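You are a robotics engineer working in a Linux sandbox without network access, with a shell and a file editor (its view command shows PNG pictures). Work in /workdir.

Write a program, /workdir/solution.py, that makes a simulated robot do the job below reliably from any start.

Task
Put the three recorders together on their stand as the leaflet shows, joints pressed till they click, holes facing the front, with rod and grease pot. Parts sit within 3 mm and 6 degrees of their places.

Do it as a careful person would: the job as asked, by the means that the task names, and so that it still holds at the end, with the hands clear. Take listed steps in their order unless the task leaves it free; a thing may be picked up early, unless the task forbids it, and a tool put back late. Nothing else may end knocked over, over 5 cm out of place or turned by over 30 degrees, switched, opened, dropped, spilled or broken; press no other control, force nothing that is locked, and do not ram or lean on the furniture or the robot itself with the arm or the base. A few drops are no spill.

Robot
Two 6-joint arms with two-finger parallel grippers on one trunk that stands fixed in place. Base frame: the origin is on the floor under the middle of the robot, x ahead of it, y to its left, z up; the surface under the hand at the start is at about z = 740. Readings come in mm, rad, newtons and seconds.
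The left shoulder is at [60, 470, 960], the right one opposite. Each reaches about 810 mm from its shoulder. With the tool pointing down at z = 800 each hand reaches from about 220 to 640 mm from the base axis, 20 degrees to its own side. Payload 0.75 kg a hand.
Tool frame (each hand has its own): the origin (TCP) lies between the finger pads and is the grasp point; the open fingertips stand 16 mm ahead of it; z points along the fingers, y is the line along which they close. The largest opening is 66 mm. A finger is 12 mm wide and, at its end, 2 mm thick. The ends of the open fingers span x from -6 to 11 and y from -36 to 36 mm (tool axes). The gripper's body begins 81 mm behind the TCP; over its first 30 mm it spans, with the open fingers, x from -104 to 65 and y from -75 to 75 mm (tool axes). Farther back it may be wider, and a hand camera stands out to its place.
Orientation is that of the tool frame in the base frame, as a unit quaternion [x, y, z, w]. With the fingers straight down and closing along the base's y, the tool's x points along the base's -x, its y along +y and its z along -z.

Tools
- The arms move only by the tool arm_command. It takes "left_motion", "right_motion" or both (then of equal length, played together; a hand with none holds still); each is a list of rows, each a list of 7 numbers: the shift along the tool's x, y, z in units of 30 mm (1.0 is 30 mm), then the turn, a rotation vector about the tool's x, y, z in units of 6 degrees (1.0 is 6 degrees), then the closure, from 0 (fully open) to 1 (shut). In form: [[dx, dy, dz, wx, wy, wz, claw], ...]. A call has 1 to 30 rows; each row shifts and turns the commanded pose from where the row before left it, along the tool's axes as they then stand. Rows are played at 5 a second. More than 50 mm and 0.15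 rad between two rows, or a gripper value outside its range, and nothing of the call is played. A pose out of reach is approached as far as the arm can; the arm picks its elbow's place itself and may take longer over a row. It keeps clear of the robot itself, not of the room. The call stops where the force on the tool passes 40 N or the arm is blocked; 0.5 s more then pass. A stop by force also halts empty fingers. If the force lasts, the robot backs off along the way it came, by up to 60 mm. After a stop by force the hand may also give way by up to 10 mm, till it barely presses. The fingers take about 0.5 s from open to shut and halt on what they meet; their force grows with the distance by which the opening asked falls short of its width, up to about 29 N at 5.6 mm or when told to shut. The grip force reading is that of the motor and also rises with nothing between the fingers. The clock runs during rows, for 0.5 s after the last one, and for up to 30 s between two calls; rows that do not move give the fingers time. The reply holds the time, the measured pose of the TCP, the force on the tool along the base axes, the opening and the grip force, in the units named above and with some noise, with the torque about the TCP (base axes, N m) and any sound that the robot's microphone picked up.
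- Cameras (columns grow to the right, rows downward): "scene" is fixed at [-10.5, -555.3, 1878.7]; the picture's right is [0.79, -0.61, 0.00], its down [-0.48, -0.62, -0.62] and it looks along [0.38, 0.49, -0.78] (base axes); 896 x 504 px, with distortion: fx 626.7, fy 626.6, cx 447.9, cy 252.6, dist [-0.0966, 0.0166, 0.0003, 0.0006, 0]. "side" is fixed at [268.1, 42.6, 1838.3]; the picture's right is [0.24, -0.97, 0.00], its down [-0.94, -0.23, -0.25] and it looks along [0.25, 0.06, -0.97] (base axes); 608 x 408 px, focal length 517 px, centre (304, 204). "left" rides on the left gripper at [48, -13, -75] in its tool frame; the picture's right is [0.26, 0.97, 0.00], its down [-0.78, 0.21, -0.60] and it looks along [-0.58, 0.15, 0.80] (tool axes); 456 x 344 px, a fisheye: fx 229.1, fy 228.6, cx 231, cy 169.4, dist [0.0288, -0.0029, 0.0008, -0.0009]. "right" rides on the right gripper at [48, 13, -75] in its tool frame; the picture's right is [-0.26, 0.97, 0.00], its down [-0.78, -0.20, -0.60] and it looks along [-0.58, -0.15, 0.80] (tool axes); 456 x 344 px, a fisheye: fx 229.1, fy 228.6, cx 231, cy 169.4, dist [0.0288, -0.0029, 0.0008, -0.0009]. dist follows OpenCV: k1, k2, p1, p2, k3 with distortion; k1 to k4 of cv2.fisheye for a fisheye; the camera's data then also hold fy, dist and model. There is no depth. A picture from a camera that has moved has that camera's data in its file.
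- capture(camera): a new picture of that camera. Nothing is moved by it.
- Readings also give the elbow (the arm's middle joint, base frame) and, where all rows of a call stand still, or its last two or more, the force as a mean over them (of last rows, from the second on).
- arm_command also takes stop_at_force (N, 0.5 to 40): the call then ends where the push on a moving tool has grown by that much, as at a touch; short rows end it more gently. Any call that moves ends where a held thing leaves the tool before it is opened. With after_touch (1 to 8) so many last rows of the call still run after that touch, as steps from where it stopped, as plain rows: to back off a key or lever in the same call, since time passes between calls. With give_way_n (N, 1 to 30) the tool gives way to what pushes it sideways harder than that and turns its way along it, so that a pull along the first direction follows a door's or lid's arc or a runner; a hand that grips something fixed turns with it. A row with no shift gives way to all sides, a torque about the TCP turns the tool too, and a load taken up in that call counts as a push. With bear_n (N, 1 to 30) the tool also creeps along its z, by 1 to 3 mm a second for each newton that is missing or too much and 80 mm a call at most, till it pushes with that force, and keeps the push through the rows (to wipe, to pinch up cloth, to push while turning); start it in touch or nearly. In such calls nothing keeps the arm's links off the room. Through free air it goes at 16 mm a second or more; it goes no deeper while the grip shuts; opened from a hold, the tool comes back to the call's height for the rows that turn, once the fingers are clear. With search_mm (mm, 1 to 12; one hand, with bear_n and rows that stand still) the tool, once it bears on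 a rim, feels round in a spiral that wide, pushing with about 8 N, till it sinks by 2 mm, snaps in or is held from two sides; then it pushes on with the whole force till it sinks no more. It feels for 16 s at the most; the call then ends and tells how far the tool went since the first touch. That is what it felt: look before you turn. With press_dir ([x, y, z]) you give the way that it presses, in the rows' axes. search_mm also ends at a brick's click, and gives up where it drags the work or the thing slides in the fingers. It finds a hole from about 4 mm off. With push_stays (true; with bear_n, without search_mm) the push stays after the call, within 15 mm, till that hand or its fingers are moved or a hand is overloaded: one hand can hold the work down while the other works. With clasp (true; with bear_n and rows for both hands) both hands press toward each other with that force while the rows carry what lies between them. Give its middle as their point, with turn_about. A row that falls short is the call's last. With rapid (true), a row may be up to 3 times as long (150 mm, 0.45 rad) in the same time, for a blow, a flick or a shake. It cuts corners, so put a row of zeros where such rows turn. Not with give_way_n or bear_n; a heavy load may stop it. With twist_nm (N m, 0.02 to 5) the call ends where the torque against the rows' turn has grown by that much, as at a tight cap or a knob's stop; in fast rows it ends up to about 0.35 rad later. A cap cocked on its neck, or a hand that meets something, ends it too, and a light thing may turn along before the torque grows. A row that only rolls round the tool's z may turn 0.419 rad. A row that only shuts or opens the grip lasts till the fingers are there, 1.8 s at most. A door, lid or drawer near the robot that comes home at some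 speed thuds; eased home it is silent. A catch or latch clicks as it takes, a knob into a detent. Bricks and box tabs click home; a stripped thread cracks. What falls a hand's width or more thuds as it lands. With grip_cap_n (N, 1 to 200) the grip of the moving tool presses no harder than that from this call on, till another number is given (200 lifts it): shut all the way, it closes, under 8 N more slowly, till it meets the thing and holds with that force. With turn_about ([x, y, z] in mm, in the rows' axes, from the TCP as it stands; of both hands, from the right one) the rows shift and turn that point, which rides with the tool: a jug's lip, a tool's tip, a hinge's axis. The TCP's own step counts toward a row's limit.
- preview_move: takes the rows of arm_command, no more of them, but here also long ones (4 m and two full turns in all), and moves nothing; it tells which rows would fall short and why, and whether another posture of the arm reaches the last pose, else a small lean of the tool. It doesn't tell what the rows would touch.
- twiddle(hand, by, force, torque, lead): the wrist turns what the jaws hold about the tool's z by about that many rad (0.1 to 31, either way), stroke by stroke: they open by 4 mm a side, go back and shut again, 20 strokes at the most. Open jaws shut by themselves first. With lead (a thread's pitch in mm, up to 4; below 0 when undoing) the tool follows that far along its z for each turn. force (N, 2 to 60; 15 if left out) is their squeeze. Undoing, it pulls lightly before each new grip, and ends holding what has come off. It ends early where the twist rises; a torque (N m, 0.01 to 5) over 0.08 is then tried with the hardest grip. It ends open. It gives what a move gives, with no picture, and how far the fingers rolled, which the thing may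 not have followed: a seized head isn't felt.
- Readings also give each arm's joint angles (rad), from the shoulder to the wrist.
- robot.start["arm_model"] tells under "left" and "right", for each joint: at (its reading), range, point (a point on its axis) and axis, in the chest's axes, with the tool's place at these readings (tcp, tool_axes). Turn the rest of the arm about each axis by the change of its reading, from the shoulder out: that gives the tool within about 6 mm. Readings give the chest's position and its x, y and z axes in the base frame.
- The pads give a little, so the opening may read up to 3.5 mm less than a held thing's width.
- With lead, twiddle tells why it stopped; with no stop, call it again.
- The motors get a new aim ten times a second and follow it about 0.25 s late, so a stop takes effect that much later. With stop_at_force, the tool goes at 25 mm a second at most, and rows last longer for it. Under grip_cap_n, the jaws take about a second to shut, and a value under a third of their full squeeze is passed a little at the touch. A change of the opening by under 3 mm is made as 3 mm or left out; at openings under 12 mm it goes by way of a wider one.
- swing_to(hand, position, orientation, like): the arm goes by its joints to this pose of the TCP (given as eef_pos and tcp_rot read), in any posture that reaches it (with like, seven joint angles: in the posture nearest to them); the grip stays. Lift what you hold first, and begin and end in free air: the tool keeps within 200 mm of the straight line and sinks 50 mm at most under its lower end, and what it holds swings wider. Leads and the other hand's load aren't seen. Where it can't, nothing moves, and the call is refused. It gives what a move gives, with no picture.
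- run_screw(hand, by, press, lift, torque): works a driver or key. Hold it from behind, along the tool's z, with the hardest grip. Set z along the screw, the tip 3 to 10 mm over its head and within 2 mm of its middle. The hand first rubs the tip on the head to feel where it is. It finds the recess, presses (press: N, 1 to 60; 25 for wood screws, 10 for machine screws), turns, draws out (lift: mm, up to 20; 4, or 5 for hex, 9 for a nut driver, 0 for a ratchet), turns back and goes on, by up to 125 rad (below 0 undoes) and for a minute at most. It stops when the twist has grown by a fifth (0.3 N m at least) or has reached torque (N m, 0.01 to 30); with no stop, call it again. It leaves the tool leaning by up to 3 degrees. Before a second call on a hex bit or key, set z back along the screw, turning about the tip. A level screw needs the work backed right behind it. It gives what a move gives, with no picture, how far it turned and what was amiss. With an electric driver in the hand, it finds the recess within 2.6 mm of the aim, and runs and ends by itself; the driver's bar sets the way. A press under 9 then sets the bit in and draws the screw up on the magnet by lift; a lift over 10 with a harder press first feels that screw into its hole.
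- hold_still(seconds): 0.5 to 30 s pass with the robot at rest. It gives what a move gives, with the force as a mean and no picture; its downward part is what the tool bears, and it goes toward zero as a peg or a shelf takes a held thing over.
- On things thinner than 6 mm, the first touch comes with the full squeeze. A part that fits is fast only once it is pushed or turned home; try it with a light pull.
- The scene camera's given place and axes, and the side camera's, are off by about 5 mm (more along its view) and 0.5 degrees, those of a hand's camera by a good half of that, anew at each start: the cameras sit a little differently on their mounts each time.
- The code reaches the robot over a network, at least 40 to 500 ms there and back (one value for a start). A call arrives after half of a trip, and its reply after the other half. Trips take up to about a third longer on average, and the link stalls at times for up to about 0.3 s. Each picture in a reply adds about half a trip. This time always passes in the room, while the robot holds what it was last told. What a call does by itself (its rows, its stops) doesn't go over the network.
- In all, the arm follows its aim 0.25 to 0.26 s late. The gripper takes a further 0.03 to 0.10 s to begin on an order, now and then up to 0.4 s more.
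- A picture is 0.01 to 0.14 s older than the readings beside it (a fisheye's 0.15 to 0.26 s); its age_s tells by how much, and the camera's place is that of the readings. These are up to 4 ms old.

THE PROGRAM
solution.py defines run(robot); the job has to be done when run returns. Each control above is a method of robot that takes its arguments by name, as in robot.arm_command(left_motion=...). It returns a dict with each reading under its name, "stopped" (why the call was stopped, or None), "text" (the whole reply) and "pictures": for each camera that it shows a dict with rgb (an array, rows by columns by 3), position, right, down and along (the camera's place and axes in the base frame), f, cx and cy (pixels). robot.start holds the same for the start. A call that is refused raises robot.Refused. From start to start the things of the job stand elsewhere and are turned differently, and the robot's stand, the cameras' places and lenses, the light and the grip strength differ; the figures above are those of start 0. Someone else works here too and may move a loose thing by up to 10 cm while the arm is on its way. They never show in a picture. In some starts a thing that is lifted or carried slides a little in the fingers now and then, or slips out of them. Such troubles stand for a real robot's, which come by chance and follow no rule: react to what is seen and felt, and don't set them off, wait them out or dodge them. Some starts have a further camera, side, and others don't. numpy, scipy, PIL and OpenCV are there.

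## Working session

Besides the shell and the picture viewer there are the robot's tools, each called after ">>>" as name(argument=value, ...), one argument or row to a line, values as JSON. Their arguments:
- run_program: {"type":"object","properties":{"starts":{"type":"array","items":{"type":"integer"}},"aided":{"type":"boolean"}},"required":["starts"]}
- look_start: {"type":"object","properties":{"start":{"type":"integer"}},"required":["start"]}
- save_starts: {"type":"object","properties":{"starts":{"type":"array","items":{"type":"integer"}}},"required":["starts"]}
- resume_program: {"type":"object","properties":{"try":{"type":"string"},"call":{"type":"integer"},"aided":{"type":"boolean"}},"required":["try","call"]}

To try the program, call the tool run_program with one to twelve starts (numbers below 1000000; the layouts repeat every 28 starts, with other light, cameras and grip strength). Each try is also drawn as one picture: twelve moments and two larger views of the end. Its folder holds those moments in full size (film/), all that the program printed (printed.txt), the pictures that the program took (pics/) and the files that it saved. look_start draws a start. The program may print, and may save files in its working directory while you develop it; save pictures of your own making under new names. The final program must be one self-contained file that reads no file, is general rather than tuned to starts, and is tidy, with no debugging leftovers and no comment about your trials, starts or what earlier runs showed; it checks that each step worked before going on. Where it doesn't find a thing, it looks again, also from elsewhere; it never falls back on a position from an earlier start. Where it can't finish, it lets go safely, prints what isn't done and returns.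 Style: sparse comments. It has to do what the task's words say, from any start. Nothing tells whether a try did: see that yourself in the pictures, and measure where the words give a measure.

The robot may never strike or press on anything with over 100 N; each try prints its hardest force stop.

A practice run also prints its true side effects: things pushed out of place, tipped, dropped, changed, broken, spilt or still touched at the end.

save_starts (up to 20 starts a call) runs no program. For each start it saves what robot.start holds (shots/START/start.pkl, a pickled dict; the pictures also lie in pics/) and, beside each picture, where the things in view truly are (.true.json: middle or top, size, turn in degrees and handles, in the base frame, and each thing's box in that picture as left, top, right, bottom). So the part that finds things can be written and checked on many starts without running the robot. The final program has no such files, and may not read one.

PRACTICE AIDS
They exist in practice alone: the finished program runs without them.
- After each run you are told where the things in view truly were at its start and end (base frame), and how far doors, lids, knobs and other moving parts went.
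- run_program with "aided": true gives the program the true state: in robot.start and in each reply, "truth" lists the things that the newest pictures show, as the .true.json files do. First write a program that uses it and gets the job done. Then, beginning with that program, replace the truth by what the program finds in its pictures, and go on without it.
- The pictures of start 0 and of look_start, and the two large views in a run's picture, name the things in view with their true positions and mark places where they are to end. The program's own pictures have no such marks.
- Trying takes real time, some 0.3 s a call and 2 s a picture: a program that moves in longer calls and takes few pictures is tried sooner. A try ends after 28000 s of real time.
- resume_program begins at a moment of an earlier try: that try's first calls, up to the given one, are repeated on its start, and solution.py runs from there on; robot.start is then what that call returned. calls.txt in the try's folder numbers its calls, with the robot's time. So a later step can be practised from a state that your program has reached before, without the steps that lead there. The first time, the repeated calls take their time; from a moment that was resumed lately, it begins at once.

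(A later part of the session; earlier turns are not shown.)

```bash
cd /workdir && cat src/k_job.py
```

```text
from j_watch import *

# ---------------------------------------------------------------- the job

SIZES = ("black", "cream", "brown")
JOINED = ("middle", "head")
FIRM = 33.0
ROUGHLY = 15 * DEG
UNREAD = 45.0
ORDER = [c + " foot" for c in SIZES] + ["pot"] + [c + " middle" for c in SIZES] + ["rod"] + [c + " head" for c in SIZES]


class Job(Watch):

    def __init__(self, robot):
        super().__init__(robot)
        self.grasps, self.tried, self.blind, self.done, self.silent = {}, [], [], [], []
        self.facing, self.handicap, self.leaning = dict.fromkeys(SIZES, 0.0), 0.0, False

    def seat(self, thing):
        """What thing goes on, its place there, and how deep it enters."""
        stand = self.stand.pose
        if thing.kind == "foot":
            return self.stand, stand @ shift(PEGS[thing.colour][0], 0, STAND_TOP), PEGS[thing.colour][2] - STAND_TOP
        if thing.kind == "pot":
            return self.stand, stand @ shift(*RING, STAND_TOP), 6.0
        if thing.kind == "rod":
            return self.stand, stand @ shift(*SOCKET, STAND_TOP), 38.0
        parts = self.built(thing.colour)[:JOINED.index(thing.kind) + 1]
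        below, depth = parts[-1], (LOW_TENON if thing.kind == "middle" else TOP_TENON) * SCALES[thing.colour][0]
        return below, pose(stand[:3, :3] @ spin(2, self.askew(parts).mean()), apply(below.pose, EZ * (below.length - depth))), depth

    def placings(self, arm, thing):
        """The cost of setting thing on its seat with each of its grasps."""
        grasps = self.grasps[thing]
        _, place, depth = self.seat(thing)
        angles = (0, 5 * DEG, 10 * DEG) if thing.kind == "pot" else (0,)
        cost = np.min([berths(self.world, arm, thing, place @ turn(2, a), grasps, depth + 20)[0] for a in angles], 0) + grasps.cost
        cost = cost + UNREAD * self.count(self.blind, arm, thing)
        if thing.kind == "head":
            return cost + UNREAD * hidden(self.world, arm, thing, grasps.poses)
        if thing.kind == "foot":
            return np.minimum(cost, grasps.any_way_round(cost) + 4)
        return cost if thing.colour in SIZES else grasps.any_way_round(cost)

    def count(self, record, arm, thing):
        """How often each of a thing's grasps, whichever way round, is on record."""
        grasps = self.grasps[thing]
        return np.array([record.count((thing, arm, *kind)) for kind in zip(grasps.height, grasps.tilt)])

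    def best(self, cost, n):
        order = np.argsort(cost + self.rng.uniform(0, 1.0, len(cost)))[:n]
        return order[np.isfinite(cost[order])]

    def exchange(self, thing, giver, holds, hold_cost, cost):
        """The best hand-over from one of holds to a grasp of the other hand: (cost, hold, grasp, postures)."""
        grasps = self.grasps[thing]
        i, j = (a.ravel() for a in np.meshgrid(self.best(hold_cost, 30), self.best(cost, 2400 // min(len(holds), 30))))
        if len(i):
            total = hold_cost[i] + cost[j] + crowding(holds[i], grasps.poses[j], grasps.opening)
            for k in self.best(total, 8):
                extra, q = meeting(self.world, thing, {giver.name: holds[i[k]], self.other(giver).name: grasps.poses[j[k]]}, self.rng)
                if q:
                    return total[k] + extra, i[k], j[k], q
        return np.inf, None, None, None

    def choose_pick(self, thing):
        """The best way to pick up thing, for setting it on its seat or passing it on: arm, grasp, and posture before it."""
        grasps, ways, picks, postures = self.grasps[thing], [], {}, {}
        placing = {arm: self.placings(arm, thing) for arm in self.arms.values()}
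        for arm in self.arms.values():
            cost, postures[arm] = berths(self.world, arm, thing, thing.pose, grasps)
            cost = cost + self.rng.uniform(0, 0.3, len(cost)) + self.count(self.tried, arm, thing)
            direct, picks[arm] = cost + placing[arm], cost + grasps.cost
            ways += [(direct.min(), arm, direct.argmin()), (picks[arm].min() + 40, arm, picks[arm].argmin())]
        for arm, cost in picks.items():
            if thing.stands and thing.pose[2, 2] > 0.9:
                for k in self.best(np.where(cost == grasps.any_way_round(cost), cost, np.inf), 12):
                    if min(way[0] for way in ways) > cost[k] + 7:
                        ways.append((cost[k] + 5 + self.stopover(arm, thing, grasps.poses[k])[0], arm, k))
            elif min(way[0] for way in ways) > 5:
                total, k, _, _ = self.exchange(thing, arm, grasps.poses, cost, placing[self.other(arm)])
                ways.append((total + 4, arm, k))
        trace("ways", *[f"{w[1].name[0]} {w[0]:.1f}" for w in ways])
        cost, arm, k = min(ways, key=lambda way: way[0])
        if not np.isfinite(cost):
            raise Trouble(f"no hand can reach the {thing.name}")
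        return arm, k, postures[arm][0, k]

    def hold(self, arm, thing):
        """Note that thing now sits between the arm's fingers."""
        L = inv(arm.pose) @ thing.pose
        axis = L[:3, 2]
        pinch = L[:3, 3] - axis * (L[:3, 3] @ axis) if abs(axis[2]) < 0.9 else L[:3, 3] - axis * L[2, 3] / axis[2]
        R = rot(np.cross(axis, unit(axis * (1, 0, 1))))
        roll = self.world.doubt(thing, arm, thing.pose)[5, 5]
        self.world.put(thing, arm, pose(R, pinch * (1, 0, 1) - R @ pinch) @ L, np.r_[np.zeros(5), np.sqrt(roll)])
        arm.load, arm.span, self.handicap = thing, arm.gap, 0.0
        self.unsettle(thing, 1.0)

    def surround(self, arm, thing, grasps, k, before):
        """Bring the open fingers round thing."""
        expected = thing.pose
        self.tried.append((thing, arm, grasps.height[k], grasps.tilt[k]))
        self.go(arm, before)
        self.grip(arm, grasps.opening)
        for back in (BACK_OFF - 8, 0):
            self.look(arm.name)
            change = gap_between(expected, thing.pose) / spread(15, 20) if thing.known else np.ones(6)
            if np.abs(change).max() >= 1 or thing.doubted or thing.parent and thing.parent.solids and thing.parent.doubted:
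                raise Trouble(f"the {thing.name} is not where it was")
            T = thing.pose @ grasps.poses[k]
            if back:
                self.settle(arm, T @ shift(z=-back), within=1.5, tries=2)
        if self.glide(arm, T, 0.4):
            self.glide(arm, arm.pose @ shift(z=-BACK_OFF))
            raise Trouble(f"the hand met something at the {thing.name}")
        self.settle(arm, T)

    def close_in(self, arm, thing, grasps, k, before):
        self.surround(arm, thing, grasps, k, before)
        self.grip(arm, 0)
        width = girth(thing, grasps.height[k])
        trace("took", thing.name, arm.name, "h %.0f tilt %.0f gap %.1f of %.1f" % (grasps.height[k], grasps.tilt[k], arm.gap, width))
        if not max(width - 7, 0.25 * width) < arm.gap < width + 3:
            self.let_go(arm, thing)
            self.world.loosen(thing, spread(3, 1))
            raise Trouble(f"the fingers missed the {thing.name}")

    def let_go(self, arm, thing):
        arm.load = None
        self.grip(arm, self.grasps[thing].opening)
        self.glide(arm, arm.pose @ shift(z=-BACK_OFF), 0.5)
        self.grip(arm, OPENING)

    def pick(self, thing):
        if thing.parent is None and thing.home is None or thing.fallen:
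            self.overlook(thing.middle)
            self.review()
            if thing.colour in SIZES and thing.pose[2, 2] > 0.9:
                self.gauge(thing, 3 * DEG)
        self.review()
        self.world.loosen(thing, spread(0.5, 0.2))
        self.grasps[thing] = Grasps(thing)
        arm, k, before = self.choose_pick(thing)
        self.close_in(arm, thing, self.grasps[thing], k, before)
        thing.home = thing.pose
        self.hold(arm, thing)
        self.glide(arm, moved(arm.pose, EZ * 45), 0.4)
        self.look(arm.name)

    def hand_over(self, thing, k, q):
        giver = thing.parent
        taker = self.other(giver)
        self.go(giver, q[giver.name][0])
        self.unsettle(thing, 1.0)
        self.look(giver.name)
        self.close_in(taker, thing, self.grasps[thing], k, q[taker.name][1])
        self.hold(taker, thing)
        self.let_go(giver, thing)
        self.look(giver.name)
        self.look(taker.name)

    def drop_offs(self, arm, thing, G, places, rise=45):
        """The cost of setting a thing, held by the grasp G, at each of the places, and the postures above them."""
        cost, q = berths(self.world, arm, thing, places, self.grasps[thing], rise, G[None])
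        return cost, q[-1]

    def approach(self, thing):
        """The best way to set thing on its seat from the present grasp: cost, turn about the seat and posture above it."""
        _, place, depth = self.seat(thing)
        angles = wrap(np.arange(1 if thing.kind in JOINED else 72) * 5 * DEG)
        cost, above = self.drop_offs(thing.parent, thing, inv(thing.local), place @ turn(2, angles), depth + 14)
        if thing.kind == "foot":
            cost = cost + 3 * (angles != 0) + np.abs(angles) / 2
        k = cost.argmin()
        return cost[k], turn(2, angles[k]), above[k]

    def regrasp(self, thing, urge):
        """Pass thing to the other hand, over the table if it can stand, unless its grasp will do. Returns whether it was passed."""
        giver, direct = thing.parent, self.approach(thing)[0] + self.handicap
        if direct < 7 + urge:
            return False
        if thing.stands:
            cost, place, above = self.stopover(giver, thing, inv(thing.local))
            trace("relay", thing.name, "direct %.1f over %.1f" % (direct, cost))
            if np.isfinite(direct) and direct < cost + 2 + urge:
                return False
            if np.isfinite(cost):
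                self.set_down(thing, place, above)
                return True
        cost, _, k, q = self.exchange(thing, giver, inv(thing.local)[None], np.zeros(1), self.placings(self.other(giver), thing))
        trace("regrasp", thing.name, "direct %.1f over %.1f" % (direct, cost))
        if direct < min(cost, 25) + 4 + urge:
            return False
        if q is None:
            k, q = self.detour(thing)
        if q is None:
            self.put_back(thing)
        else:
            self.hand_over(thing, k, q)
        return True

    def detour(self, thing):
        """A hand-over after which the giver can take thing back by a better grasp: the grasp and the postures."""
        grasps, giver, held = self.grasps[thing], thing.parent, inv(thing.local)[None]
        placing = self.placings(giver, thing)
        cost = grasps.cost + crowding(np.repeat(held, len(placing), 0), grasps.poses, grasps.opening)
        back, some = self.best(placing, 20), self.best(cost + self.rng.uniform(0, 4, len(cost)), 400)
        if not (len(back) and len(some)):
            return None, None
        i, j = (a.ravel() for a in np.meshgrid(back, some))
        onward = np.full(len(cost), np.inf)
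        onward[some] = (placing[i] + 2 * crowding(grasps.poses[i], grasps.poses[j], grasps.opening)).reshape(len(some), -1).min(1)
        for _ in range(8):
            _, _, k, q = self.exchange(thing, giver, held, np.zeros(1), grasps.cost + onward)
            if q is None or self.exchange(thing, self.other(giver), grasps.poses[k][None], np.zeros(1), placing)[3]:
                return k, q
            onward[k] = np.inf
        return None, None

    def free_places(self, arm, thing, G, resting):
        """Places for a thing to rest on the table like this: costs, places and postures above them."""
        x, y, yaw, roll = self.rng.uniform((290, -400, -np.pi, -np.pi), (680, 600, np.pi, np.pi), (3000, 4)).T
        places = flat(x, y, TABLE_Z, yaw) @ resting @ turn(2, roll)
        free = clearance(places, load_balls(thing, np.eye(4)), Room(self.world, arm, alone=True).scene, floor=False)
        places, free = places[free > 20], free[free > 20]
        cost, above = self.drop_offs(arm, thing, G, places)
        return cost + 3 * short_of(free, FAR, 20), places, above

    def stopover(self, arm, thing, G):
        """Where to stand a thing so that a hand can take it on by a better grasp: cost, place and posture above it."""
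        (cost, places, above), ways = self.free_places(arm, thing, G, np.eye(4)), []
        for taker in self.arms.values():
            onward = self.placings(taker, thing)
            reach = np.linalg.norm(places[:, :3, 3] - taker.chain.base[:3, 3], axis=1)
            for k in self.best(cost + np.maximum(reach - 620, 0) / 15, 10) if np.isfinite(onward.min()) else ():
                ways.append((cost[k] + (berths(self.world, taker, thing, places[k], self.grasps[thing])[0] + onward).min(), k))
        total, k = min(ways, default=(np.inf, None))
        return (total, places[k], above[k]) if ways else (total, None, None)

    def put_back(self, thing):
        """Put a held thing where it came from, or else on a free spot of the table."""
        arm, G = thing.parent, inv(thing.local)
        cost, above = self.drop_offs(arm, thing, G, thing.home[None])
        ways = [(cost, thing.home[None], above)]
        lying = [shift(0, -thing.length / 2, z) @ LYING for z in (thing.radius, 15, 20) if z >= thing.radius]
        for resting in [np.eye(4)] * thing.stands + lying + [np.eye(4)] * (thing.kind == "head"):
            ways.append(self.free_places(arm, thing, G, resting))
        for cost, places, above in ways:
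            for k in self.best(cost, 1):
                thing.fallen = True
                return self.set_down(thing, places[k], above[k])
        raise Trouble(f"no place to put down the {thing.name}")

    def set_down(self, thing, place, above):
        arm = thing.parent
        self.go(arm, above)
        self.unsettle(thing, 1.0)
        self.look(arm.name)
        self.glide(arm, moved(place, 6 * EZ) @ inv(thing.local), 0.3)
        self.settle(arm, moved(place, 3 * EZ) @ inv(thing.local), within=1.5, tries=2)
        self.glide(arm, moved(place, -1 * EZ) @ inv(thing.local), 0.15)
        doubt = spread((2, 2, 0.1), (0.1, 0.1, 5)) if place[2, 2] > 0.99 else spread(3, 3)
        self.world.put(thing, None, pose(place[:3, :3], (*thing.pose[:2, 3], place[2, 3])), doubt)
        self.let_go(arm, thing)
        self.look(arm.name)

    def observe(self, thing, base, point):
        """Have a free hand look at point from the side that tells most about how thing stands to base."""
        prior, views = self.world.doubt(thing, base, pose(p=point))[:2, :2], []
        points = point + np.array([(x, y, z) for x, y in ((6, 0), (-6, 0), (0, 6), (0, -6)) for z in (-30, -12, 10, 25, 50)])
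        for arm in self.free_arms():
            cost, q, C = viewpoints(self.world, arm, point, (110, 330), (5, 45), 22, self.rng, 2000, above=(0, 22))
            if not len(q):
                continue
            sight = point - C[:, :3, 3]
            distance = np.linalg.norm(sight, axis=1)
            across = unit(np.cross(sight, EZ))[:, :2] / (0.15 + distance / 500)[:, None]
< truncated lines 280-306 >
...           self.blind.append(next(grasp for grasp in self.tried[::-1] if grasp[1] is arm))
                        raise Trouble(f"the front of the {thing.name} can't be seen in this grasp")
                    self.go(arm, above)
                    self.unsettle(thing, 1.5, roll=0.3)
                    self.look(arm.name)
            check()
            if thing.belief is not None or abs(yaw_of(inv(self.seat(thing)[1]) @ thing.pose)) > 25 * DEG:
                raise Trouble(f"the {thing.name} faces another way")
        roll_doubt = self.roll_doubt(thing)
        for k in range(5):
            base, place, depth = self.seat(thing)
            self.settle(arm, place @ around @ shift(z=depth + 10) @ inv(thing.local), thing.local[:3, 3], within=2.5)
            mouth = apply(place, EZ * (depth + 3))
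            doubt = np.sqrt(np.linalg.eigvalsh(self.world.doubt(thing, base, pose(p=mouth))[:2, :2]))
            trace("doubt", doubt, "roll %.1f" % (self.roll_doubt(thing) / DEG))
            if k and doubt[1] < 0.5 or k == 4:
                break
            self.observe(thing, base, mouth)
            check()
            if thing.kind in JOINED and self.roll_doubt(thing) > roll_doubt + 1.5 * DEG:
                raise Trouble(f"the {thing.name} slid in the fingers")
        return place @ around

    def insert(self, thing):
        arm, place = thing.parent, self.line_up(thing)
        depth = self.seat(thing)[2]

        def at(z):
            return place @ shift(z=z) @ inv(thing.local)

        def height():
            return apply(inv(place), thing.pose[:3, 3])[2]

        self.heard.clear()
        for k in range(16):
            x, y, z = apply(inv(place), thing.pose[:3, 3])
            trace("creep %.1f %.1f %.1f" % (x, y, z - depth), self.reply[arm.name + "_force"])
            lower = z - 3
            if z < depth + 4.5:
                if np.hypot(x, y) < 0.5 + 0.04 * k:
                    break
                lower = z - 0.7 if z > depth + 1.8 else depth + 7
            self.play(arm, self.postures(arm, at(lower)[None])[1:])
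        self.glide(arm, at(max(depth - 6, 0)), 0.15)
        trace("entered %.1f of %.1f" % (height(), depth), apply(inv(place), thing.pose[:3, 3])[:2], self.reply[arm.name + "_force"])
        if thing.kind in JOINED:
            if depth > 13 and height() < depth - 3:
                self.glide(arm, at(5), 0.15)
            entered = self.press(arm, at(0), 2.5, depth - 3) > 12 and height() < depth - 3 or self.clicked
        else:
            if height() > depth - 3:
                self.bear(arm, at(height()), 3)
            if height() < depth - 3:
                self.glide(arm, at(-0.5), 0.25)
                for _ in range(2):
                    if height() > 1.0:
                        self.bear(arm, at(height() - 1), 2)
            trace("lowered %.1f" % height(), self.reply[arm.name + "_force"])
            entered = height() < 3
        self.relax(arm)
        entered |= height() < 1.5
        if not entered:
            self.glide(arm, moved(arm.pose, EZ * (depth + 14 - height())), 0.25)
            self.unsettle(thing, 2.0)
            raise Trouble(f"the {thing.name} did not go in")
        self.seated(thing, self.clicked or thing.kind not in JOINED)
        self.let_go(arm, thing)
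        self.look(arm.name)

    @property
    def clicked(self):
        return "snap" in str(self.heard)

    def press(self, arm, T, give, rim=np.inf):
        """Push ever harder towards the tool pose T, until a click, a firm stop or a slide past T. Returns the greatest force."""
        hardest = 0.0
        for k in range(18):
            above = arm.pose[2, 3] - T[2, 3]
            if self.clicked or hardest > FIRM or above < -give or k > 3 and above > rim:
                break
            self.bear(arm, moved(T, EZ * above), 3)
            hardest = max(hardest, self.reply.get(arm.name + "_mean force", EZ)[2])
        trace("pressed", k, self.heard, hardest, "%.1f" % above)
        return hardest

    def seated(self, thing, home):
        base, place, _ = self.seat(thing)
        roll = np.sqrt(self.world.doubt(thing, self.stand, thing.pose)[5, 5] + (2 * DEG) ** 2)
        local = flat(*apply(inv(base.pose), place[:3, 3] + EZ * (0 if home else 3)), yaw_of(inv(base.pose) @ thing.pose))
        doubt = spread((0.6, 0.6, 0.2) if base is self.stand else 0.2, 0.3) if home else spread((0.4, 0.4, 1), 2)
        self.world.put(thing, base, local, np.r_[doubt[:5], roll])
        self.world.loosen(self.stand, spread((0.3, 0.3, 0), (0, 0, 0.1)))
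        if base is not self.stand:
            self.world.loosen(self.things[thing.colour + " foot"], spread((0.5, 0.5, 0), (0.3, 0.3, 1.4)))
        if home:
            self.done.append(thing)

    def choose_turn(self, parts, choices, by):
        """The best way for a free hand to take one of the choices (part: grasps) and turn it: cost, arm, part, grasp, posture."""
        ways = []
        for arm in self.free_arms():
            for part, grasps in choices.items():
                cost, q = turnings(self.world, arm, parts, part, grasps, by)
                ways += [(cost[k], arm, part, k, q[k]) for k in self.best(cost, 1)]
        if not ways:
            return np.inf, None, None, None, None
        return min(ways, key=lambda way: way[0])

    def drive_home(self, thing):
        """Take a joint that has not clicked yet above a shoulder, where the fingers can't slide far, and press again."""
        spots = [(thing.length - 2, 0)] if thing.kind == "middle" else [(s * thing.length, c) for s, c in ((0.33, 0), (0.22, 1), (0.91, 2))]
        grasps = Grasps(thing, spots)
        _, arm, _, k, before = self.choose_turn(self.built(thing.colour), {thing: grasps}, 0)
        if arm is None:
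            raise Trouble(f"no hand can press the {thing.name}")
        self.heard.clear()
        self.close_in(arm, thing, grasps, k, before)
        place = self.seat(thing)[1]
        try:
            firm = self.press(arm, place @ turn(2, yaw_of(inv(place) @ thing.pose)) @ grasps.poses[k], 14) > FIRM
            if firm and not self.clicked:
                self.silent.append(thing)
            self.seated(thing, self.clicked or self.silent.count(thing) > 1)
            self.relax(arm)
        finally:
            self.let_go(arm, thing)
        self.look(arm.name)

    def swivel(self, parts, by):
        """Turn what stands on a peg, as far towards by as a hand can in one go."""
        for by in [by / n for n in (1, 2, 4) if n == 1 or abs(by / n) > 10 * DEG]:
            cost, arm, part, k, q = self.choose_turn(parts, {part: self.grasps[part] for part in parts}, by)
            if cost < 9:
                break
        trace("swivel", part and part.name, "by %.1f cost %.1f" % (by / DEG, cost))
        if arm is None:
            raise Trouble(f"no hand can turn the {parts[0].name}")
        self.close_in(arm, part, self.grasps[part], k, q)
        before, axis = arm.pose, pose(p=parts[0].pose[:3, 3])
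        poses = axis @ turn(2, np.linspace(0, by, int(abs(by) / 0.05) + 2)) @ inv(axis) @ before
        try:
            self.follow(arm, self.postures(arm, poses), 0.4)
            self.settle(arm, poses[-1], within=0.5, tries=2)
        finally:
            turned = yaw_of(arm.pose @ inv(before))
            trace("turned %.1f" % (turned / DEG))
            parts[0].local = parts[0].local @ turn(2, turned)
            self.world.loosen(parts[0], spread((0.6, 0.6, 0), (0.1, 0.1, 6 if len(parts) == 1 else 1.5)))
            self.let_go(arm, part)
        self.look(arm.name)

    def askew(self, parts):
        """How far each of a recorder's parts is turned from the front."""
        return yaw_of(inv(self.stand.pose) @ parts[0].pose) + np.array([yaw_of(inv(parts[0].pose) @ part.pose) for part in parts])

    def plain_side(self, part):
        """The turn that brings a joint's holes to where a camera can get close to them, as near the front as may be."""
        liking = 1 / (1 + (wrap(ROLLS + self.askew([part])[0]) / (100 * DEG)) ** 2)
        views = self.sights(part, liking, np.pi)
        return views[0][3] if views and abs(views[0][3]) > 20 * DEG else 60 * DEG

    def trim(self, colour, doubt=8):
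        """Turn a whole recorder until its holes face the front, an unfinished one until they are read. Returns whether it was turned."""
        parts = self.built(colour)
        self.world.loosen(parts[0], spread((0.3, 0.3, 0), (0, 0, doubt)))
        for k in range(12):
            try:
                self.review()
                for part in sorted(parts, key=lambda part: part.kind != "middle"):
                    self.gauge(part, (1.2 if part is parts[-1] else 1.6) * DEG)
                off = self.askew(parts)
                trace("askew", colour, off / DEG, self.facing[colour] / DEG, [round(self.roll_doubt(p) / DEG, 1) for p in parts])
                if self.roll_doubt(parts[-1]) > (2.2 + 0.2 * k) * DEG:
                    by = self.plain_side(parts[-1])
                    self.facing[colour] = off[-1] + by
                elif len(parts) < 3:
                    by = wrap(self.facing[colour] - off[-1])
                    if abs(by) < ROUGHLY:
                        return k > 0
                else:
                    by = -(off.max() + off.min()) / 2
                    if abs(by) < min(1.2 + 0.2 * k, 2) * DEG or np.abs(off).max() < 2.8 * DEG:
                        return k > 0
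                self.swivel(parts, by)
            except Trouble as trouble:
                print(trouble)
        return True

    def lean(self, rod):
        """Where the rod's middle stands from the axis of its socket, and the doubt in that."""
        self.world.loosen(rod, spread((0.5, 0.5, 0), (1.5, 1.5, 0)))
        for _ in range(5):
            self.observe(rod, self.stand, rod.middle)
            doubt = np.sqrt(np.linalg.eigvalsh(self.world.doubt(rod, self.stand, pose(p=rod.middle))[:2, :2])[1])
            if doubt < 0.4:
                break
        return (rod.middle - apply(self.seat(rod)[1], rod.centre)) * (1, 1, 0), doubt

    def prop(self, rod, off, slant=0.85):
        """Take the rod by its top and lean it on the socket's rim with its foot in the middle, where it leans least."""
        grasps, ways = Grasps(rod, [(0.93 * rod.length, 0), (0.82 * rod.length, 0.5)]), []
        upright = self.stand.pose @ flat(*SOCKET, STAND_TOP, yaw_of(rod.local))
        ends = propped(grasps, off @ upright[:3, :3], slant)
        for arm in self.free_arms():
            cost, q = proppings(self.world, arm, rod, grasps, upright @ ends)
            ways += [(cost[k], arm, k, q[k]) for k in self.best(cost, 1)]
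        if not ways:
            raise Trouble("no hand can reach the rod")
        cost, arm, k, before = min(ways, key=lambda way: way[0])
        self.surround(arm, rod, grasps, k, before)
        held = inv(arm.pose) @ rod.pose
        held[1, 3] -= apply(held, EZ * grasps.height[k])[1]
        rod.local = flat(*SOCKET, STAND_TOP, yaw_of(rod.local))
        try:
            self.grip(arm, 0, grip_cap_n=2)
            T = rod.pose @ ends[k] @ inv(held)
            self.glide(arm, T, 0.1)
            miss = self.settle(arm, T, within=0.6, tries=3)
            trace("propped", arm.name, "cost %.1f h %.0f tilt %.0f miss %.2f" % (cost, grasps.height[k], grasps.tilt[k], miss), apply(inv(self.stand.pose) @ arm.pose @ held, EZ * grasps.height[k]) - (*SOCKET, STAND_TOP + grasps.height[k]),
                  arm.gap, self.reply[arm.name + "_grasp_force"], self.reply[arm.name + "_moment"])
        finally:
            was = arm.pose
            self.grip(arm, grasps.opening)
            trace("sprang", gap_between(was, arm.pose)[:3])
            self.glide(arm, arm.pose @ shift(z=-BACK_OFF), 0.5)
            self.grip(arm, OPENING, grip_cap_n=200)

    def plumb(self):
        """The rod has play in its socket: see to it that its middle, too, is near its place."""
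        rod = self.things["rod"]
        for tries_left in range(5, -1, -1):
            try:
                off, doubt = self.lean(rod)
                self.leaning = np.linalg.norm(off) > 3
                if np.linalg.norm(off) < 2.3 or doubt > 1 or not tries_left:
                    return
                self.prop(rod, off)
            except Trouble as trouble:
                print(trouble)

    def install(self, thing):
        for attempt in range(12):
            try:
                self.review()
                if thing.within(self.stand):
                    self.drive_home(thing)
                else:
                    if thing.parent not in self.arms.values():
                        self.pick(thing)
                    if not self.regrasp(thing, 2 * attempt):
                        self.insert(thing)
            except Trouble as trouble:
                print(trouble)
            if thing in self.done:
                return
        raise Trouble(f"gave up on the {thing.name}")

    def assemble(self):
        for name in ORDER:
            thing = self.things[name]
            if thing not in self.done:
                if thing.kind in JOINED:
                    self.trim(thing.colour)
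                self.install(thing)
                if thing.kind == "middle":
                    self.trim(thing.colour, doubt=0)
                elif thing.colour in SIZES and (thing.belief is not None or abs(self.askew([thing])[0]) > ROUGHLY):
                    self.trim(thing.colour)
                self.checkpoint(name)
        for _ in range(3):
            if not any([self.trim(colour) for colour in SIZES]):
                break

    def withdraw(self):
        """Put down what the hands still hold, and take them clear."""
        for arm in self.arms.values():
            try:
                if arm.load is not None:
                    self.put_back(arm.load)
            except Exception as trouble:
                print(trouble)
        for arm in list(self.arms.values()) * 2:
            try:
                self.park(arm)
            except Exception as trouble:
                print(trouble)

    def report(self):
        left = [name for name in ORDER if self.things[name] not in self.done]
        crooked = [t.name for t in self.done if t.colour in SIZES and (t.belief is not None or abs(self.askew([t])[0]) > 6 * DEG)]
        silent = [t.name for t in self.done if self.silent.count(t) > 1]
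        if silent:
            print("Pressed firmly, but no click heard:", ", ".join(silent))
        if left:
            print("Not in place:", ", ".join(left))
        if crooked:
            print("Holes not facing the front:", ", ".join(crooked))
        if not (left or crooked or silent):
            print("All three recorders, the rod and the pot are in place.")


def run(robot):
    job = Job(robot)
    try:
        job.survey()
        job.assemble()
    except Exception as error:
        print("Stopped:", error)
    job.withdraw()
    job.report()
```

```bash
cd /workdir && cat src/i_plan.py; cat build.py; cat src/dev.py
```

```text
from h_motion import *

# ---------------------------------------------------------------- choosing grasps and viewpoints

BACK_OFF = 45.0
PAD_X = 3.0


def short_of(value, enough, span):
    return np.maximum(enough - value, 0) / span


def girth(thing, height):
    """Width of a turned thing under a pad at this height."""
    return 2 * thing.solids[0].radius(height + np.linspace(-5, 5, 5)).max()


class Grasps:
    """Tool poses in a thing's own axes, each with a cost and the opening to approach it with."""

    def __init__(self, thing, spots=None):
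        kind, L = thing.kind, thing.length
        across = (-45, -30, -15, 0, 15, 30, 45)
        if spots:
            holds = [(height, t, 0, cost + (t / 30) ** 2) for height, cost in spots for t in across]
        elif kind == "foot":
            holds = [(0.43 * L, t, 0, 0.0) for t in (-30, -15, 0, 15, 30, 45, 60)]
            holds += [(0.86 * L, t, 0, 1.0 - t / 150) for t in (0, 15, 30, 45, 60, 75, 90)]
        elif kind == "pot":
            holds = [(17.5, t, 10, 1.0 - t / 90) for t in (30, 38, 45, 52, 60, 68, 75, 82, 90)]
        else:
            spots = {"middle": np.arange(0.2, 0.81, 0.1), "head": (0.12, 0.36, 0.5, 0.6, 0.79), "rod": (0.5, 0.68, 0.82, 0.93)}[kind]
            best = {"middle": 0.5, "head": 0.45, "rod": 0.82}[kind]
            holds = [(s * L, t, 0, abs(s - best) * L / 40 + 2 * (s < 0.15) + (t / 40) ** 2) for s in spots for t in across]
            if kind == "head":
                holds += [(0.5 * L, t, 5, 0.6 + (t / 40) ** 2) for t in across[1:-1]] + [(0.79 * L, t, 0, 3.0) for t in (65, 90)]
        found, first = [], 0.0
        if thing.fallen and abs(thing.pose[2, 2]) < 0.7:
            first = np.arctan2(thing.pose[2, 1], thing.pose[2, 0])
            holds += [(height, 0, back, cost + back / 4) for height, t, _, cost in holds if t == 30 for back in (7, 11.5)]
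        for height, tilt, back, cost in holds:
            for around in first + np.arange(24) * 15 * DEG:
                out = heading(around) * np.cos(tilt * DEG) + EZ * np.sin(tilt * DEG)
                for side in (1, -1):
                    G = tool_pose(EZ * height, -out, side * np.cross(heading(around + np.pi / 2), out))
                    found.append((G @ shift(-PAD_X, 0, -back), cost, height, tilt))
        self.poses, self.cost, self.height, self.tilt = (np.array(column) for column in zip(*found))
        girths = [girth(thing, h) for h in set(self.height)]
        self.pinch, self.opening = min(girths) - 2, max(girths) + 13

    def any_way_round(self, cost):
        return np.broadcast_to(cost.reshape(-1, 24, 2).min(1, keepdims=True), (len(cost) // 48, 24, 2)).ravel()


def rate(chain, stations):
    """Cost and postures for a hand that goes through stations [(poses, room, least clearance)] in straight lines."""
    q = np.array([chain.inverse(T) for T, _, _ in stations])
    bend, slack, elbow = np.abs(q[..., 4]).min(0), chain.slack(q).min(0), q[..., 2].min(0)
    ok = (slack > 0.1) & (bend > 0.22) & (elbow > 0.42) & (np.abs(np.diff(q, axis=0)).max((0, -1), initial=0) < 0.9)
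    cost = np.where(ok, 3 * short_of(slack, 0.35, 0.25) + 2 * short_of(bend, 0.55, 0.3) + 3 * short_of(elbow, 1.0, 0.45)
                    + 4 * short_of(elbow, 0.6, 0.18) + 0.15 * np.abs(q[0, ..., 3]) + 0.05 * np.abs(q[0, ..., 5]), np.inf)
    tight = np.zeros(cost.shape)
    for postures, (_, room, least) in zip(q, stations):
        ok = np.isfinite(tight + cost)
        spare = room.clear(postures[ok]) - least
        tight[ok] = np.maximum(tight[ok], np.where(spare < -2.5, np.inf, 4 * short_of(spare, 8, 8) ** 2 + short_of(spare, 2, 0.7)))
    cost = cost + tight
    pick = cost.argmin(0)
    return cost.min(0), q[:, pick, np.arange(len(pick))]


def berths(world, arm, thing, place, grasps, rise=45, G=None):
    """Rate a thing's grasps (or the tool poses G) at place. The stations are: backed off, open, shut, and raised with it."""
    G = grasps.poses if G is None else G
    T = place @ G
    shut, ajar, wide = (Room(world, arm, gap, skip=[thing], alone=True) for gap in (grasps.pinch, grasps.opening, OPENING))
    cost, q = rate(arm.chain, [(T @ shift(z=-BACK_OFF), wide, 4), (T, ajar, 1), (T, shut, 0.5), (moved(T, EZ * rise), shut, 5)])
    own = clearance(G, PALM_BALLS, [(thing.solids, np.eye(4))], floor=False)
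    return np.where(own > 6, cost, np.inf), q


def apart(first, second, opening):
    """Clearance between two hands that hold one thing by these grasps, while either comes or goes."""
    balls = hand_balls(opening)
    hand = [(solids, shift(y=side * (opening / 2 + d))) for side, solids in FINGERS.items() for d in (0, -8)] + [(PALM, np.eye(4))]
    least = clearance(inv(first) @ second, balls, hand, floor=False)
    for a, b in ((first, second), (second, first)):
        for back in (15, BACK_OFF):
            ok = least > 0
            least[ok] = np.minimum(least[ok], clearance((inv(a) @ b)[ok] @ shift(z=-back), balls, hand, floor=False))
    return least


def crowding(first, second, opening):
    spare = apart(first, second, opening)
    return np.where(spare > 1, 5 * short_of(spare, 10, 8) ** 2, np.inf)


def meeting(world, thing, grasps, rng):
    """Where two hands (poses in its axes, by name) can both get at thing: the cost, and their postures there and backed off."""
    left, right = grasps["left"], grasps["right"]
    across = unit(right[:3, 2] - left[:3, 2])
    frame = tool_pose((left[:3, 3] + right[:3, 3]) / 2, right[:3, 2] + left[:3, 2] + 1e-3 * left[:3, 0], across)
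    frame = frame @ inv(tool_pose((0, 0, 0), EX, EY))
    n = 700
    where = rng.uniform((300, -90, 900), (520, 130, 1180), (n, 3))
    pitch = np.where(rng.random(n) < 0.7, rng.normal(0.7, 0.6, n), rng.uniform(-np.pi, np.pi, n))
    place = pose(spin(2, rng.normal(0, 0.3, n)) @ spin(0, rng.normal(0, 0.3, n)) @ spin(1, pitch), where) @ inv(frame)
    cost, postures = (where[:, 2] - 900) / 120, {}
    for hand, arm in world.arms.items():
        T = place @ grasps[hand]
        room = Room(world, arm, OPENING, skip=[thing], alone=True, held=(thing, inv(grasps[hand])))
        extra, postures[hand] = rate(arm.chain, [(T, room, 25), (T @ shift(z=-BACK_OFF - 10), room, 22)])
        cost = cost + extra
    for k in np.argsort(cost)[:10]:
        if np.isfinite(cost[k]):
            _, fore, _, _ = world.arms["left"].chain.links(postures["left"][0, k])
            if clearance(fore[None], FOREARM_BALLS, world.arms["right"].scene(postures["right"][0, k]))[0] > 20:
                return cost[k], {hand: q[:, k] for hand, q in postures.items()}
    return np.inf, None


def viewpoints(world, arm, point, distances, elevations, least, rng, n=900, azimuths=(-np.pi, np.pi), above=(14, 14), aside=0):
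    """Postures from which the arm's camera sees point so many degrees above and aside of the picture's middle.
    Returns their costs, the postures and the camera's poses."""
    rise = rng.uniform(*elevations, n) * DEG
    distance = rng.uniform(*distances, n)
    facing = spin(2, rng.uniform(*azimuths, n)) @ spin(1, -np.pi / 2 - rise) @ spin(2, rng.uniform(-np.pi, np.pi, n))
    C = pose(facing, point - facing[:, :, 2] * distance[:, None]) @ turn(0, -rng.uniform(*above, n) * DEG)
    C = C @ turn(1, rng.uniform(-aside, aside, n) * DEG)
    room = Room(world, arm, OPENING if arm.load is None else None, alone=all(a.load is None for a in world.arms.values()))
    cost, q = rate(arm.chain, [(C @ inv(world.cameras[arm.name].local), room, least)])
    ok = np.isfinite(cost)
    return cost[ok], q[0, ok], C[ok]


def in_sight(world, arm, q, points, slack):
    """Which of the points nothing hides from the arm's camera at posture q, short of slack before them."""
    eye = apply(arm.chain.forward(q), world.cameras[arm.name].local[:3, 3])
    scene = [(t.solids, t.pose) for t in world.placed() if not t.within(arm)] + arm.scene(q)[:2]
    scene += [part for other in world.arms.values() if other is not arm and other.load for part in other.scene()]
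    return cast(scene, eye, unit(points - eye))[0] > np.linalg.norm(points - eye, axis=1) - slack


def mark_points(thing, roll):
    """Six points round each of a joint's marks, if it is turned by roll."""
    heights, halves, _ = zip(*marks(thing.colour, thing.kind))
    wide, tall = (0.5, 1.0) if thing.kind == "head" else (0.4, 1.8)
    rims = [np.add(heights, np.multiply(halves, side)) for side in (-tall, tall)]
    return np.concatenate([np.outer(thing.solids[0].radius(z), heading(roll + a - np.pi / 2)) + np.outer(z, EZ)
                           for a in (-wide, 0, wide) for z in rims])


def hidden(world, arm, thing, G):
    """For grasps of a head: whether the hand hides its window both from its own camera and from the front."""
    (z, half, _), = marks(thing.colour, "head")
    C, r = world.cameras[arm.name].local, girth(thing, z) / 2
    fingers = [(solids, shift(y=side * (r - 1.5))) for side, solids in FINGERS.items()]
    sight = apply(inv(G), mark_points(thing, 0)) - C[:3, 3]
    far, rays = np.linalg.norm(sight, axis=-1), unit(sight)
    seen = (cast(fingers, C[:3, 3], rays.reshape(-1, 3))[0].reshape(far.shape) > far - 2) & (rays @ C[:3, 1] > -0.58)
    x, y, _ = apply(G, C[:3, 3]).T
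    ahead = np.array([(0, -r - 12, z, half), (0, -r - 25, z, half + 6), (0, -65, z, 20), (0, -110, z, 55)])
    return ~(seen.all(1) & (np.abs(np.arctan2(x, -y)) < 0.5)) & (clearance(inv(G), ahead, fingers + [(PALM, np.eye(4))], floor=False) < 0)


def turnings(world, arm, parts, part, grasps, by):
    """Rate the grasps by which the arm can turn part, and with it all parts, about its axis."""
    shut, ajar, wide = (Room(world, arm, gap, skip=parts, alone=True) for gap in (grasps.pinch, grasps.opening, OPENING))
    T = [part.pose @ turn(2, a) @ grasps.poses for a in np.linspace(0, by, int(abs(by) / 0.4) + 2)]
    back = shift(z=-BACK_OFF)
    cost, q = rate(arm.chain, [(T[0] @ back, wide, 4), (T[0], ajar, 2), *[(each, shut, 2) for each in T],
                               (T[-1], ajar, 2), (T[-1] @ back, wide, 4)])
    own = clearance(T[0], PALM_BALLS, [(t.solids, t.pose) for t in parts], floor=False)
    beside = clearance(T[0], finger_balls(grasps.opening), [(t.solids, t.pose) for t in parts if t is not part], floor=False)
    return np.where((own > 6) & (beside > 2), cost + grasps.cost, np.inf), q[0]


def propped(grasps, lean, slant):
    """For each grasp of the rod, a pose for it against its seat: just lifted, its top aside along the way that the fingers
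    close, and its foot swung further that way than the socket allows, so that it bears lightly on the rim."""
    aside = grasps.poses[:, :3, 1] * np.where(grasps.poses[:, :3, 1] @ lean < 0, -1, 1)[:, None]
    top = np.outer(grasps.height, EZ)
    swing = Rotation.from_rotvec(np.cross(aside, EZ) * 2.5 * DEG).as_matrix()
    return pose(swing, top + 2 * EZ + aside * grasps.height[:, None] * np.tan(slant * DEG)) @ pose(p=-top)


def proppings(world, arm, rod, grasps, places):
    """Rate the grasps by which the arm can take the rod and bring it to the place that goes with each."""
    ajar, wide = (Room(world, arm, gap, skip=[rod], alone=True) for gap in (grasps.opening, OPENING))
    start, end, back = rod.pose @ grasps.poses, places @ grasps.poses, shift(z=-BACK_OFF)
    cost, q = rate(arm.chain, [(start @ back, wide, 4), (start, ajar, 4), (end, ajar, 4), (end @ back, wide, 4)])
    return cost + grasps.cost, q[0]
"""Concatenate src/ into one file without the development hooks."""
import glob,re,ast,sys
HEAD='''"""Assembles three recorders on their stand, with the cleaning rod and the grease pot.

The arms' readings are some millimetres and degrees off, so a filter fits models of all things to the edges in
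each picture, and estimates the errors of arms and cameras along with the places of the things. The hand that
holds a part brings it over its seat while the other hand's camera watches; joints are pressed until they click,
and each recorder is turned on its peg until its holes face the front.
"""
import cv2
import numpy as np
from scipy.spatial import ConvexHull
from scipy.spatial.transform import Rotation
'''
lines=[]
for f in sorted(glob.glob('/workdir/src/[a-k]_*.py')):
    s=open(f).read()
    s=re.sub(r'def trace\(.*?\n\n\n','',s,flags=re.S)
    body=[l for l in s.split('\n') if not re.match(r'(from \S+ import|import) ',l)]
    lines+=['','']+'\n'.join(body).strip('\n').split('\n')
lines=[l for l in lines if not re.match(r'\s*(trace\(|self\.focus\b|self\.checkpoint\()',l)]
def ind(l): return len(l)-len(l.lstrip())
while True:
    k=next((k for k,l in enumerate(lines[:-1]) if re.match(r'\s*(if|else|elif)\b.*:$',l) and (not lines[k+1].strip() or ind(lines[k+1])<=ind(l))),None)
    if k is None: break
    del lines[k]
text=HEAD+'\n'.join(lines[1:])+'\n'
tree=ast.parse(text)
assert not re.search(r'(?<!np\.)trace\(|focus|checkpoint|open\(|truth',text)
# unused names
for fn in ast.walk(tree):
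    if isinstance(fn,ast.FunctionDef):
        st={n.id for n in ast.walk(fn) if isinstance(n,ast.Name) and isinstance(n.ctx,ast.Store)}|{a.arg for a in fn.args.args}
        ld={n.id for n in ast.walk(fn) if isinstance(n,ast.Name) and isinstance(n.ctx,ast.Load)}
        if st-ld-{'_','self'}: print('unused in',fn.name,st-ld-{'_','self'})
used={n.id for n in ast.walk(tree) if isinstance(n,ast.Name) and isinstance(n.ctx,ast.Load)}|{n.attr for n in ast.walk(tree) if isinstance(n,ast.Attribute) and isinstance(n.ctx,ast.Load)}
for n in ast.walk(tree):
    if isinstance(n,(ast.FunctionDef,ast.ClassDef)) and n.name not in used and n.name not in('run','__init__'): print('unused def',n.name)
    if isinstance(n,ast.Attribute) and isinstance(n.ctx,ast.Store) and n.attr not in used: print('unused attr',n.attr)
for n in tree.body:
    if isinstance(n,ast.Assign):
        for t in ast.walk(n.targets[0]):
            if isinstance(t,ast.Name) and t.id not in used: print('unused const',t.id)
out=sys.argv[1] if len(sys.argv)>1 else '/workdir/solution.py'
open(out,'w').write(text); print(out,len(text.split('\n')),'lines, widest',max(map(len,text.split('\n'))))
"""Development helpers: not part of the final program."""
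from h_motion import *
import pickle,time,sys; sys.path.insert(0,"/workdir")
np.set_printoptions(precision=2,suppress=True,linewidth=170)
NAMES={'recorder stand':'stand','long felted rest':'long rest','short felted rest':'short rest','cork grease pot':'pot','cleaning rod':'rod','recorder leaflet':'leaflet'}
def short(n): return NAMES.get(n,n.replace(' joint',''))
def truths(lst): return {short(t['name']):t for t in lst or []}
def seed(W,T,s=1.0):
    T=dict(T)
    for r,(size,things) in RESTS.items():
        for n,(x,y,*_) in things.items():
            if r not in T and n in T: T[r]=dict(yaw=T[n]['yaw'],centre=np.array(T[n]['centre'])-spin(2,T[n]['yaw']*DEG)@(x,y,0))
    T.setdefault('leaflet',dict(centre=(795,190,0),yaw=-90))
    for n,th in W.things.items():
        if n in T and (n in('stand','pot','leaflet') or 'rest' in n or 'foot' in n):
            t=T[n]; W.put(th,None,flat(t['centre'][0],t['centre'][1],740,t['yaw']*DEG),spread((s,s,0.05),(0.02,0.02,s/2)))
    for r,(size,things) in RESTS.items():
        for n,(x,y,*_) in things.items():
            th=W.things[n]; W.put(th,W.things[r],pose(spin(0,-np.pi/2),(x,y-th.length/2,CRADLE_Z)),spread((0.3,0.3,0.7),(0.2,0.2,1)))
def overlay(W,view,scale=2,spacing=2,gain=1.0,robot=False):
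    C=W.cameras[view.camera].pose; scene=W.scene(view.camera)
    E=Edges(view,C,scene,range(len(W.placed())),spacing)
    im=cv2.resize(np.clip(view.rgb*gain,0,255).astype(np.uint8),None,fx=scale,fy=scale,interpolation=cv2.INTER_CUBIC)
    for p in (E.pixels+0.5)*scale-0.5: im[int(round(p[1])),int(round(p[0]))]=(0,255,0)
    if robot:
        for solids,T in scene[len(W.placed()):]:
            for s in solids:
                P=apply(T,s.outline((C[:3,3]-T[:3,3])@T[:3,:3],2/view.lens.f[0])[0]); P=P[(P-C[:3,3])@C[:3,2]>5]
                px=view.project(C,P); px=px[view.inside(px)]
                for p in (px+0.5)*scale-0.5: im[int(round(p[1])),int(round(p[0]))]=(255,0,255)
    return im
def look_pose(target,az,el,dist,up=True):
    d=-(heading(az)*np.cos(el)+EZ*np.sin(el))
    cam=np.array(target)-d*dist
    u=unit(EZ-d*d[2])*(1 if up else -1)
    a=np.arctan2(48,91)
    z=d*np.cos(a)+u*np.sin(a); x=u*np.cos(a)-d*np.sin(a)
    return tool_pose(cam,z,x)@shift(-48,0,75)
class Spy:
    """wraps the robot, logs all calls"""
    def __init__(self,robot):
        self.r=robot; self.start=robot.start; self.Refused=robot.Refused; self.log=[]; self.n=0; self.truth=truths(robot.start.get('truth'))
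    def __getattr__(self,name):
        def f(**kw):
            r=getattr(self.r,name)(**kw); self.n+=1
            self.truth.update(truths(r.get('truth')))
            self.last=r; self.log.append((name,kw,{k:v for k,v in r.items() if k not in('pictures','truth')})); return r
        return f
    def save(self): pickle.dump(dict(start=self.start,log=self.log),open('log.pkl','wb'))
from k_job import *
from mont import montage
import gzip,traceback
import k_job,j_watch
def tprint(*w): print(*w); trace('!!',*w)
k_job.print=j_watch.print=tprint
class DevJob(Job):
    """Job with truth comparison, picture overlays and checkpoints"""
    def __init__(self,robot):
        super().__init__(Spy(robot)); self.base=0
    def look(self,camera):
        W=self.world; reps=[]; fit=W.fit
        W.fit=lambda *a: (reps.append(fit(*a)),reps[-1])[1]
        try: super().look(camera)
        finally: del W.fit
        seen=[t for t,(k,f) in reps[0].items() if f>=0.35 and k>=12]
        v=self.view; rep=reps[0]; n=self.base+self.robot.n
        cv2.imwrite('ov_%04d_%s.jpg'%(n,camera),overlay(W,v,2 if camera in HANDS else 1,3)[...,::-1],[1,85])
        T=truths(self.robot.last.get('truth'))
        held=[a.load for a in self.arms.values() if a.load]
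        with open('looks.pkl','ab') as f: pickle.dump(dict(n=n,camera=camera,picture=self.robot.last['pictures'][camera],C=W.cameras[camera].pose,
            poses={t.name:t.pose for t in W.placed()},robot=[T for _,T in W.scene(camera)[len(W.placed()):]],truth=T,held=[t.name for t in held],seen=[t.name for t in seen]),f)
        trace('#%d %s'%(n,camera),' '.join('%s:%d/%.1f'%(t.name,k,f) for t,(k,f) in rep.items() if f<0.35 and k>20 or t in held),*[self.err(t,T) for t in held])
        return seen
    drops={}; shows=(); weak=(); noways=0
    def travel(self,arm,goal,path=None):
        try: super().travel(arm,goal,path)
        except NoWay:
            self.goal=goal; trace('NOWAY',arm.name,np.round(arm.q,2),np.round(goal,2),Room(self.world,arm).clear(np.array([arm.q,goal])))
            self.checkpoint('noway%d'%(self.base+self.robot.n))
            raise
    def pick(self,thing):
        super().pick(thing)
        how=self.drops.pop(thing.name,None); arm=thing.parent
        if how:
            if how=='carry':
                goal=self.free_places(arm,thing,inv(thing.local),shift(z=90)@pose(thing.pose[:3,:3]))
                k=np.argmin(goal[0]+np.linalg.norm(goal[1][:,:3,3]-thing.pose[:3,3],axis=1)/50); self.go(arm,goal[2][k])
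            trace('DROP',thing.name,np.round(thing.middle)); self.grip(arm,min(arm.gap+14,66)); self.glide(arm,arm.pose@shift(z=-30)); self.grip(arm,0)
    def gauge(self,thing,within):
        if thing.name in self.shows and thing.parent in self.arms.values():
            self.shows=[n for n in self.shows if n!=thing.name]; self.unsettle(thing,1); return
        return super().gauge(thing,within)
    def press(self,arm,T,give,rim=np.inf):
        weak=arm.load is not None and arm.load.name in self.weak
        k_job.FIRM=12.1 if weak else 33.0
        try: return super().press(arm,T,give,rim)
        finally: k_job.FIRM=33.0
    def err(self,t,T=None):
        T=T if T is not None else self.robot.truth
        if t.name not in T or not t.known: return '-'
        tilt=np.arccos(np.clip(t.pose[2,2],-1,1))/DEG
        g=self.stand.middle-self.robot.truth['stand']['centre'] if self.stand.known and 'stand' in self.robot.truth and t is not self.stand else 0
        return '[%s %s tilt %.1f/%s yaw %.1f/%s]'%(t.name,np.round(t.middle-T[t.name]['centre']-g,1),tilt,T[t.name].get('tilt'),yaw_of(t.pose)/DEG,T[t.name].get('yaw'))
    def checkpoint(self,tag):
        r=self.robot; n=self.base+r.n; self.robot=None; b=self.base; self.base=n; v=self.view; self.view=None; rp=self.reply; self.reply={}
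        pickle.dump(self,open('cp_%s.pkl'%tag.replace(' ','_'),'wb')); self.robot=r; self.base=b; self.view=v; self.reply=rp
        trace('== checkpoint',tag,'call',n,'clock',self.reply['clock'],'cpu %.0f'%time.process_time(),self.err(self.stand),*[self.err(t) for t in self.done if t.colour==tag.split()[0]])
def resume(robot,path):
    J=pickle.load(open(path,'rb')); J.robot=Spy(robot); J.reply=robot.start; J.world.note(robot.start)
    for a in J.arms.values(): vars(a).setdefault('trail',[]); vars(a).setdefault('balked',0)
    return J
import os
def start_number(): return int(os.getcwd().split('start')[-1])
def full(robot,path=None,stop=None,**tests):
    J=resume(robot,path) if path else DevJob(robot); vars(J).update(tests)
    if stop: k_job.ORDER=ORDER[:ORDER.index(stop)+1]
    try:
        try:
            if not path: J.survey(); J.checkpoint('survey')
            J.assemble()
        except Trouble as e: tprint(e)
        J.withdraw(); J.report()
    except Exception: traceback.print_exc(file=sys.stdout); trace(traceback.format_exc())
    finally: J.robot.save()
def looks(path):
    with open(path+'/looks.pkl','rb') as f:
        while True:
            try: yield pickle.load(f)
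            except EOFError: return
def rodtruth(J):
    T=J.robot.truth; r=T['rod']; s=T['stand']
    return 'TRUE off %s tilt %s z %s'%(np.round((spin(2,-s['yaw']*DEG)@(np.array(r['centre'])-s['centre']))[:2]-SOCKET,1),r['tilt'],r['centre'][2])
def topple(J):
    rod=J.things['rod']; grasps=Grasps(rod,[(0.93*rod.length,0),(0.82*rod.length,0.3)])
    _,arm,_,k,before=J.choose_turn([rod],{rod:grasps},0)
    J.close_in(arm,rod,grasps,k,before)
    T=moved(arm.pose,heading(J.rng.uniform(0,6.3))*5.5); J.glide(arm,T,0.1); J.settle(arm,T,tries=2)
    J.seated(rod,True); J.let_go(arm,rod)
def rodtest(robot,path,n=4,tilts=(0.85,)):
    J=resume(robot,path); rod=J.things['rod']
    try:
        for k in range(n+1):
            try:
                off,doubt=J.lean(rod); d=np.linalg.norm(off)
                tprint('  lean %.1f +- %.2f'%(d,doubt),np.round((off@J.stand.pose[:3,:3])[:2],1),rodtruth(J),'call',J.base+J.robot.n)
                if k<n: t=tilts[k%len(tilts)]; trace('prop',t); J.prop(rod,off,t)
            except Trouble as e: tprint(e)
    except Exception: traceback.print_exc(file=sys.stdout)
    finally: J.robot.save()
```

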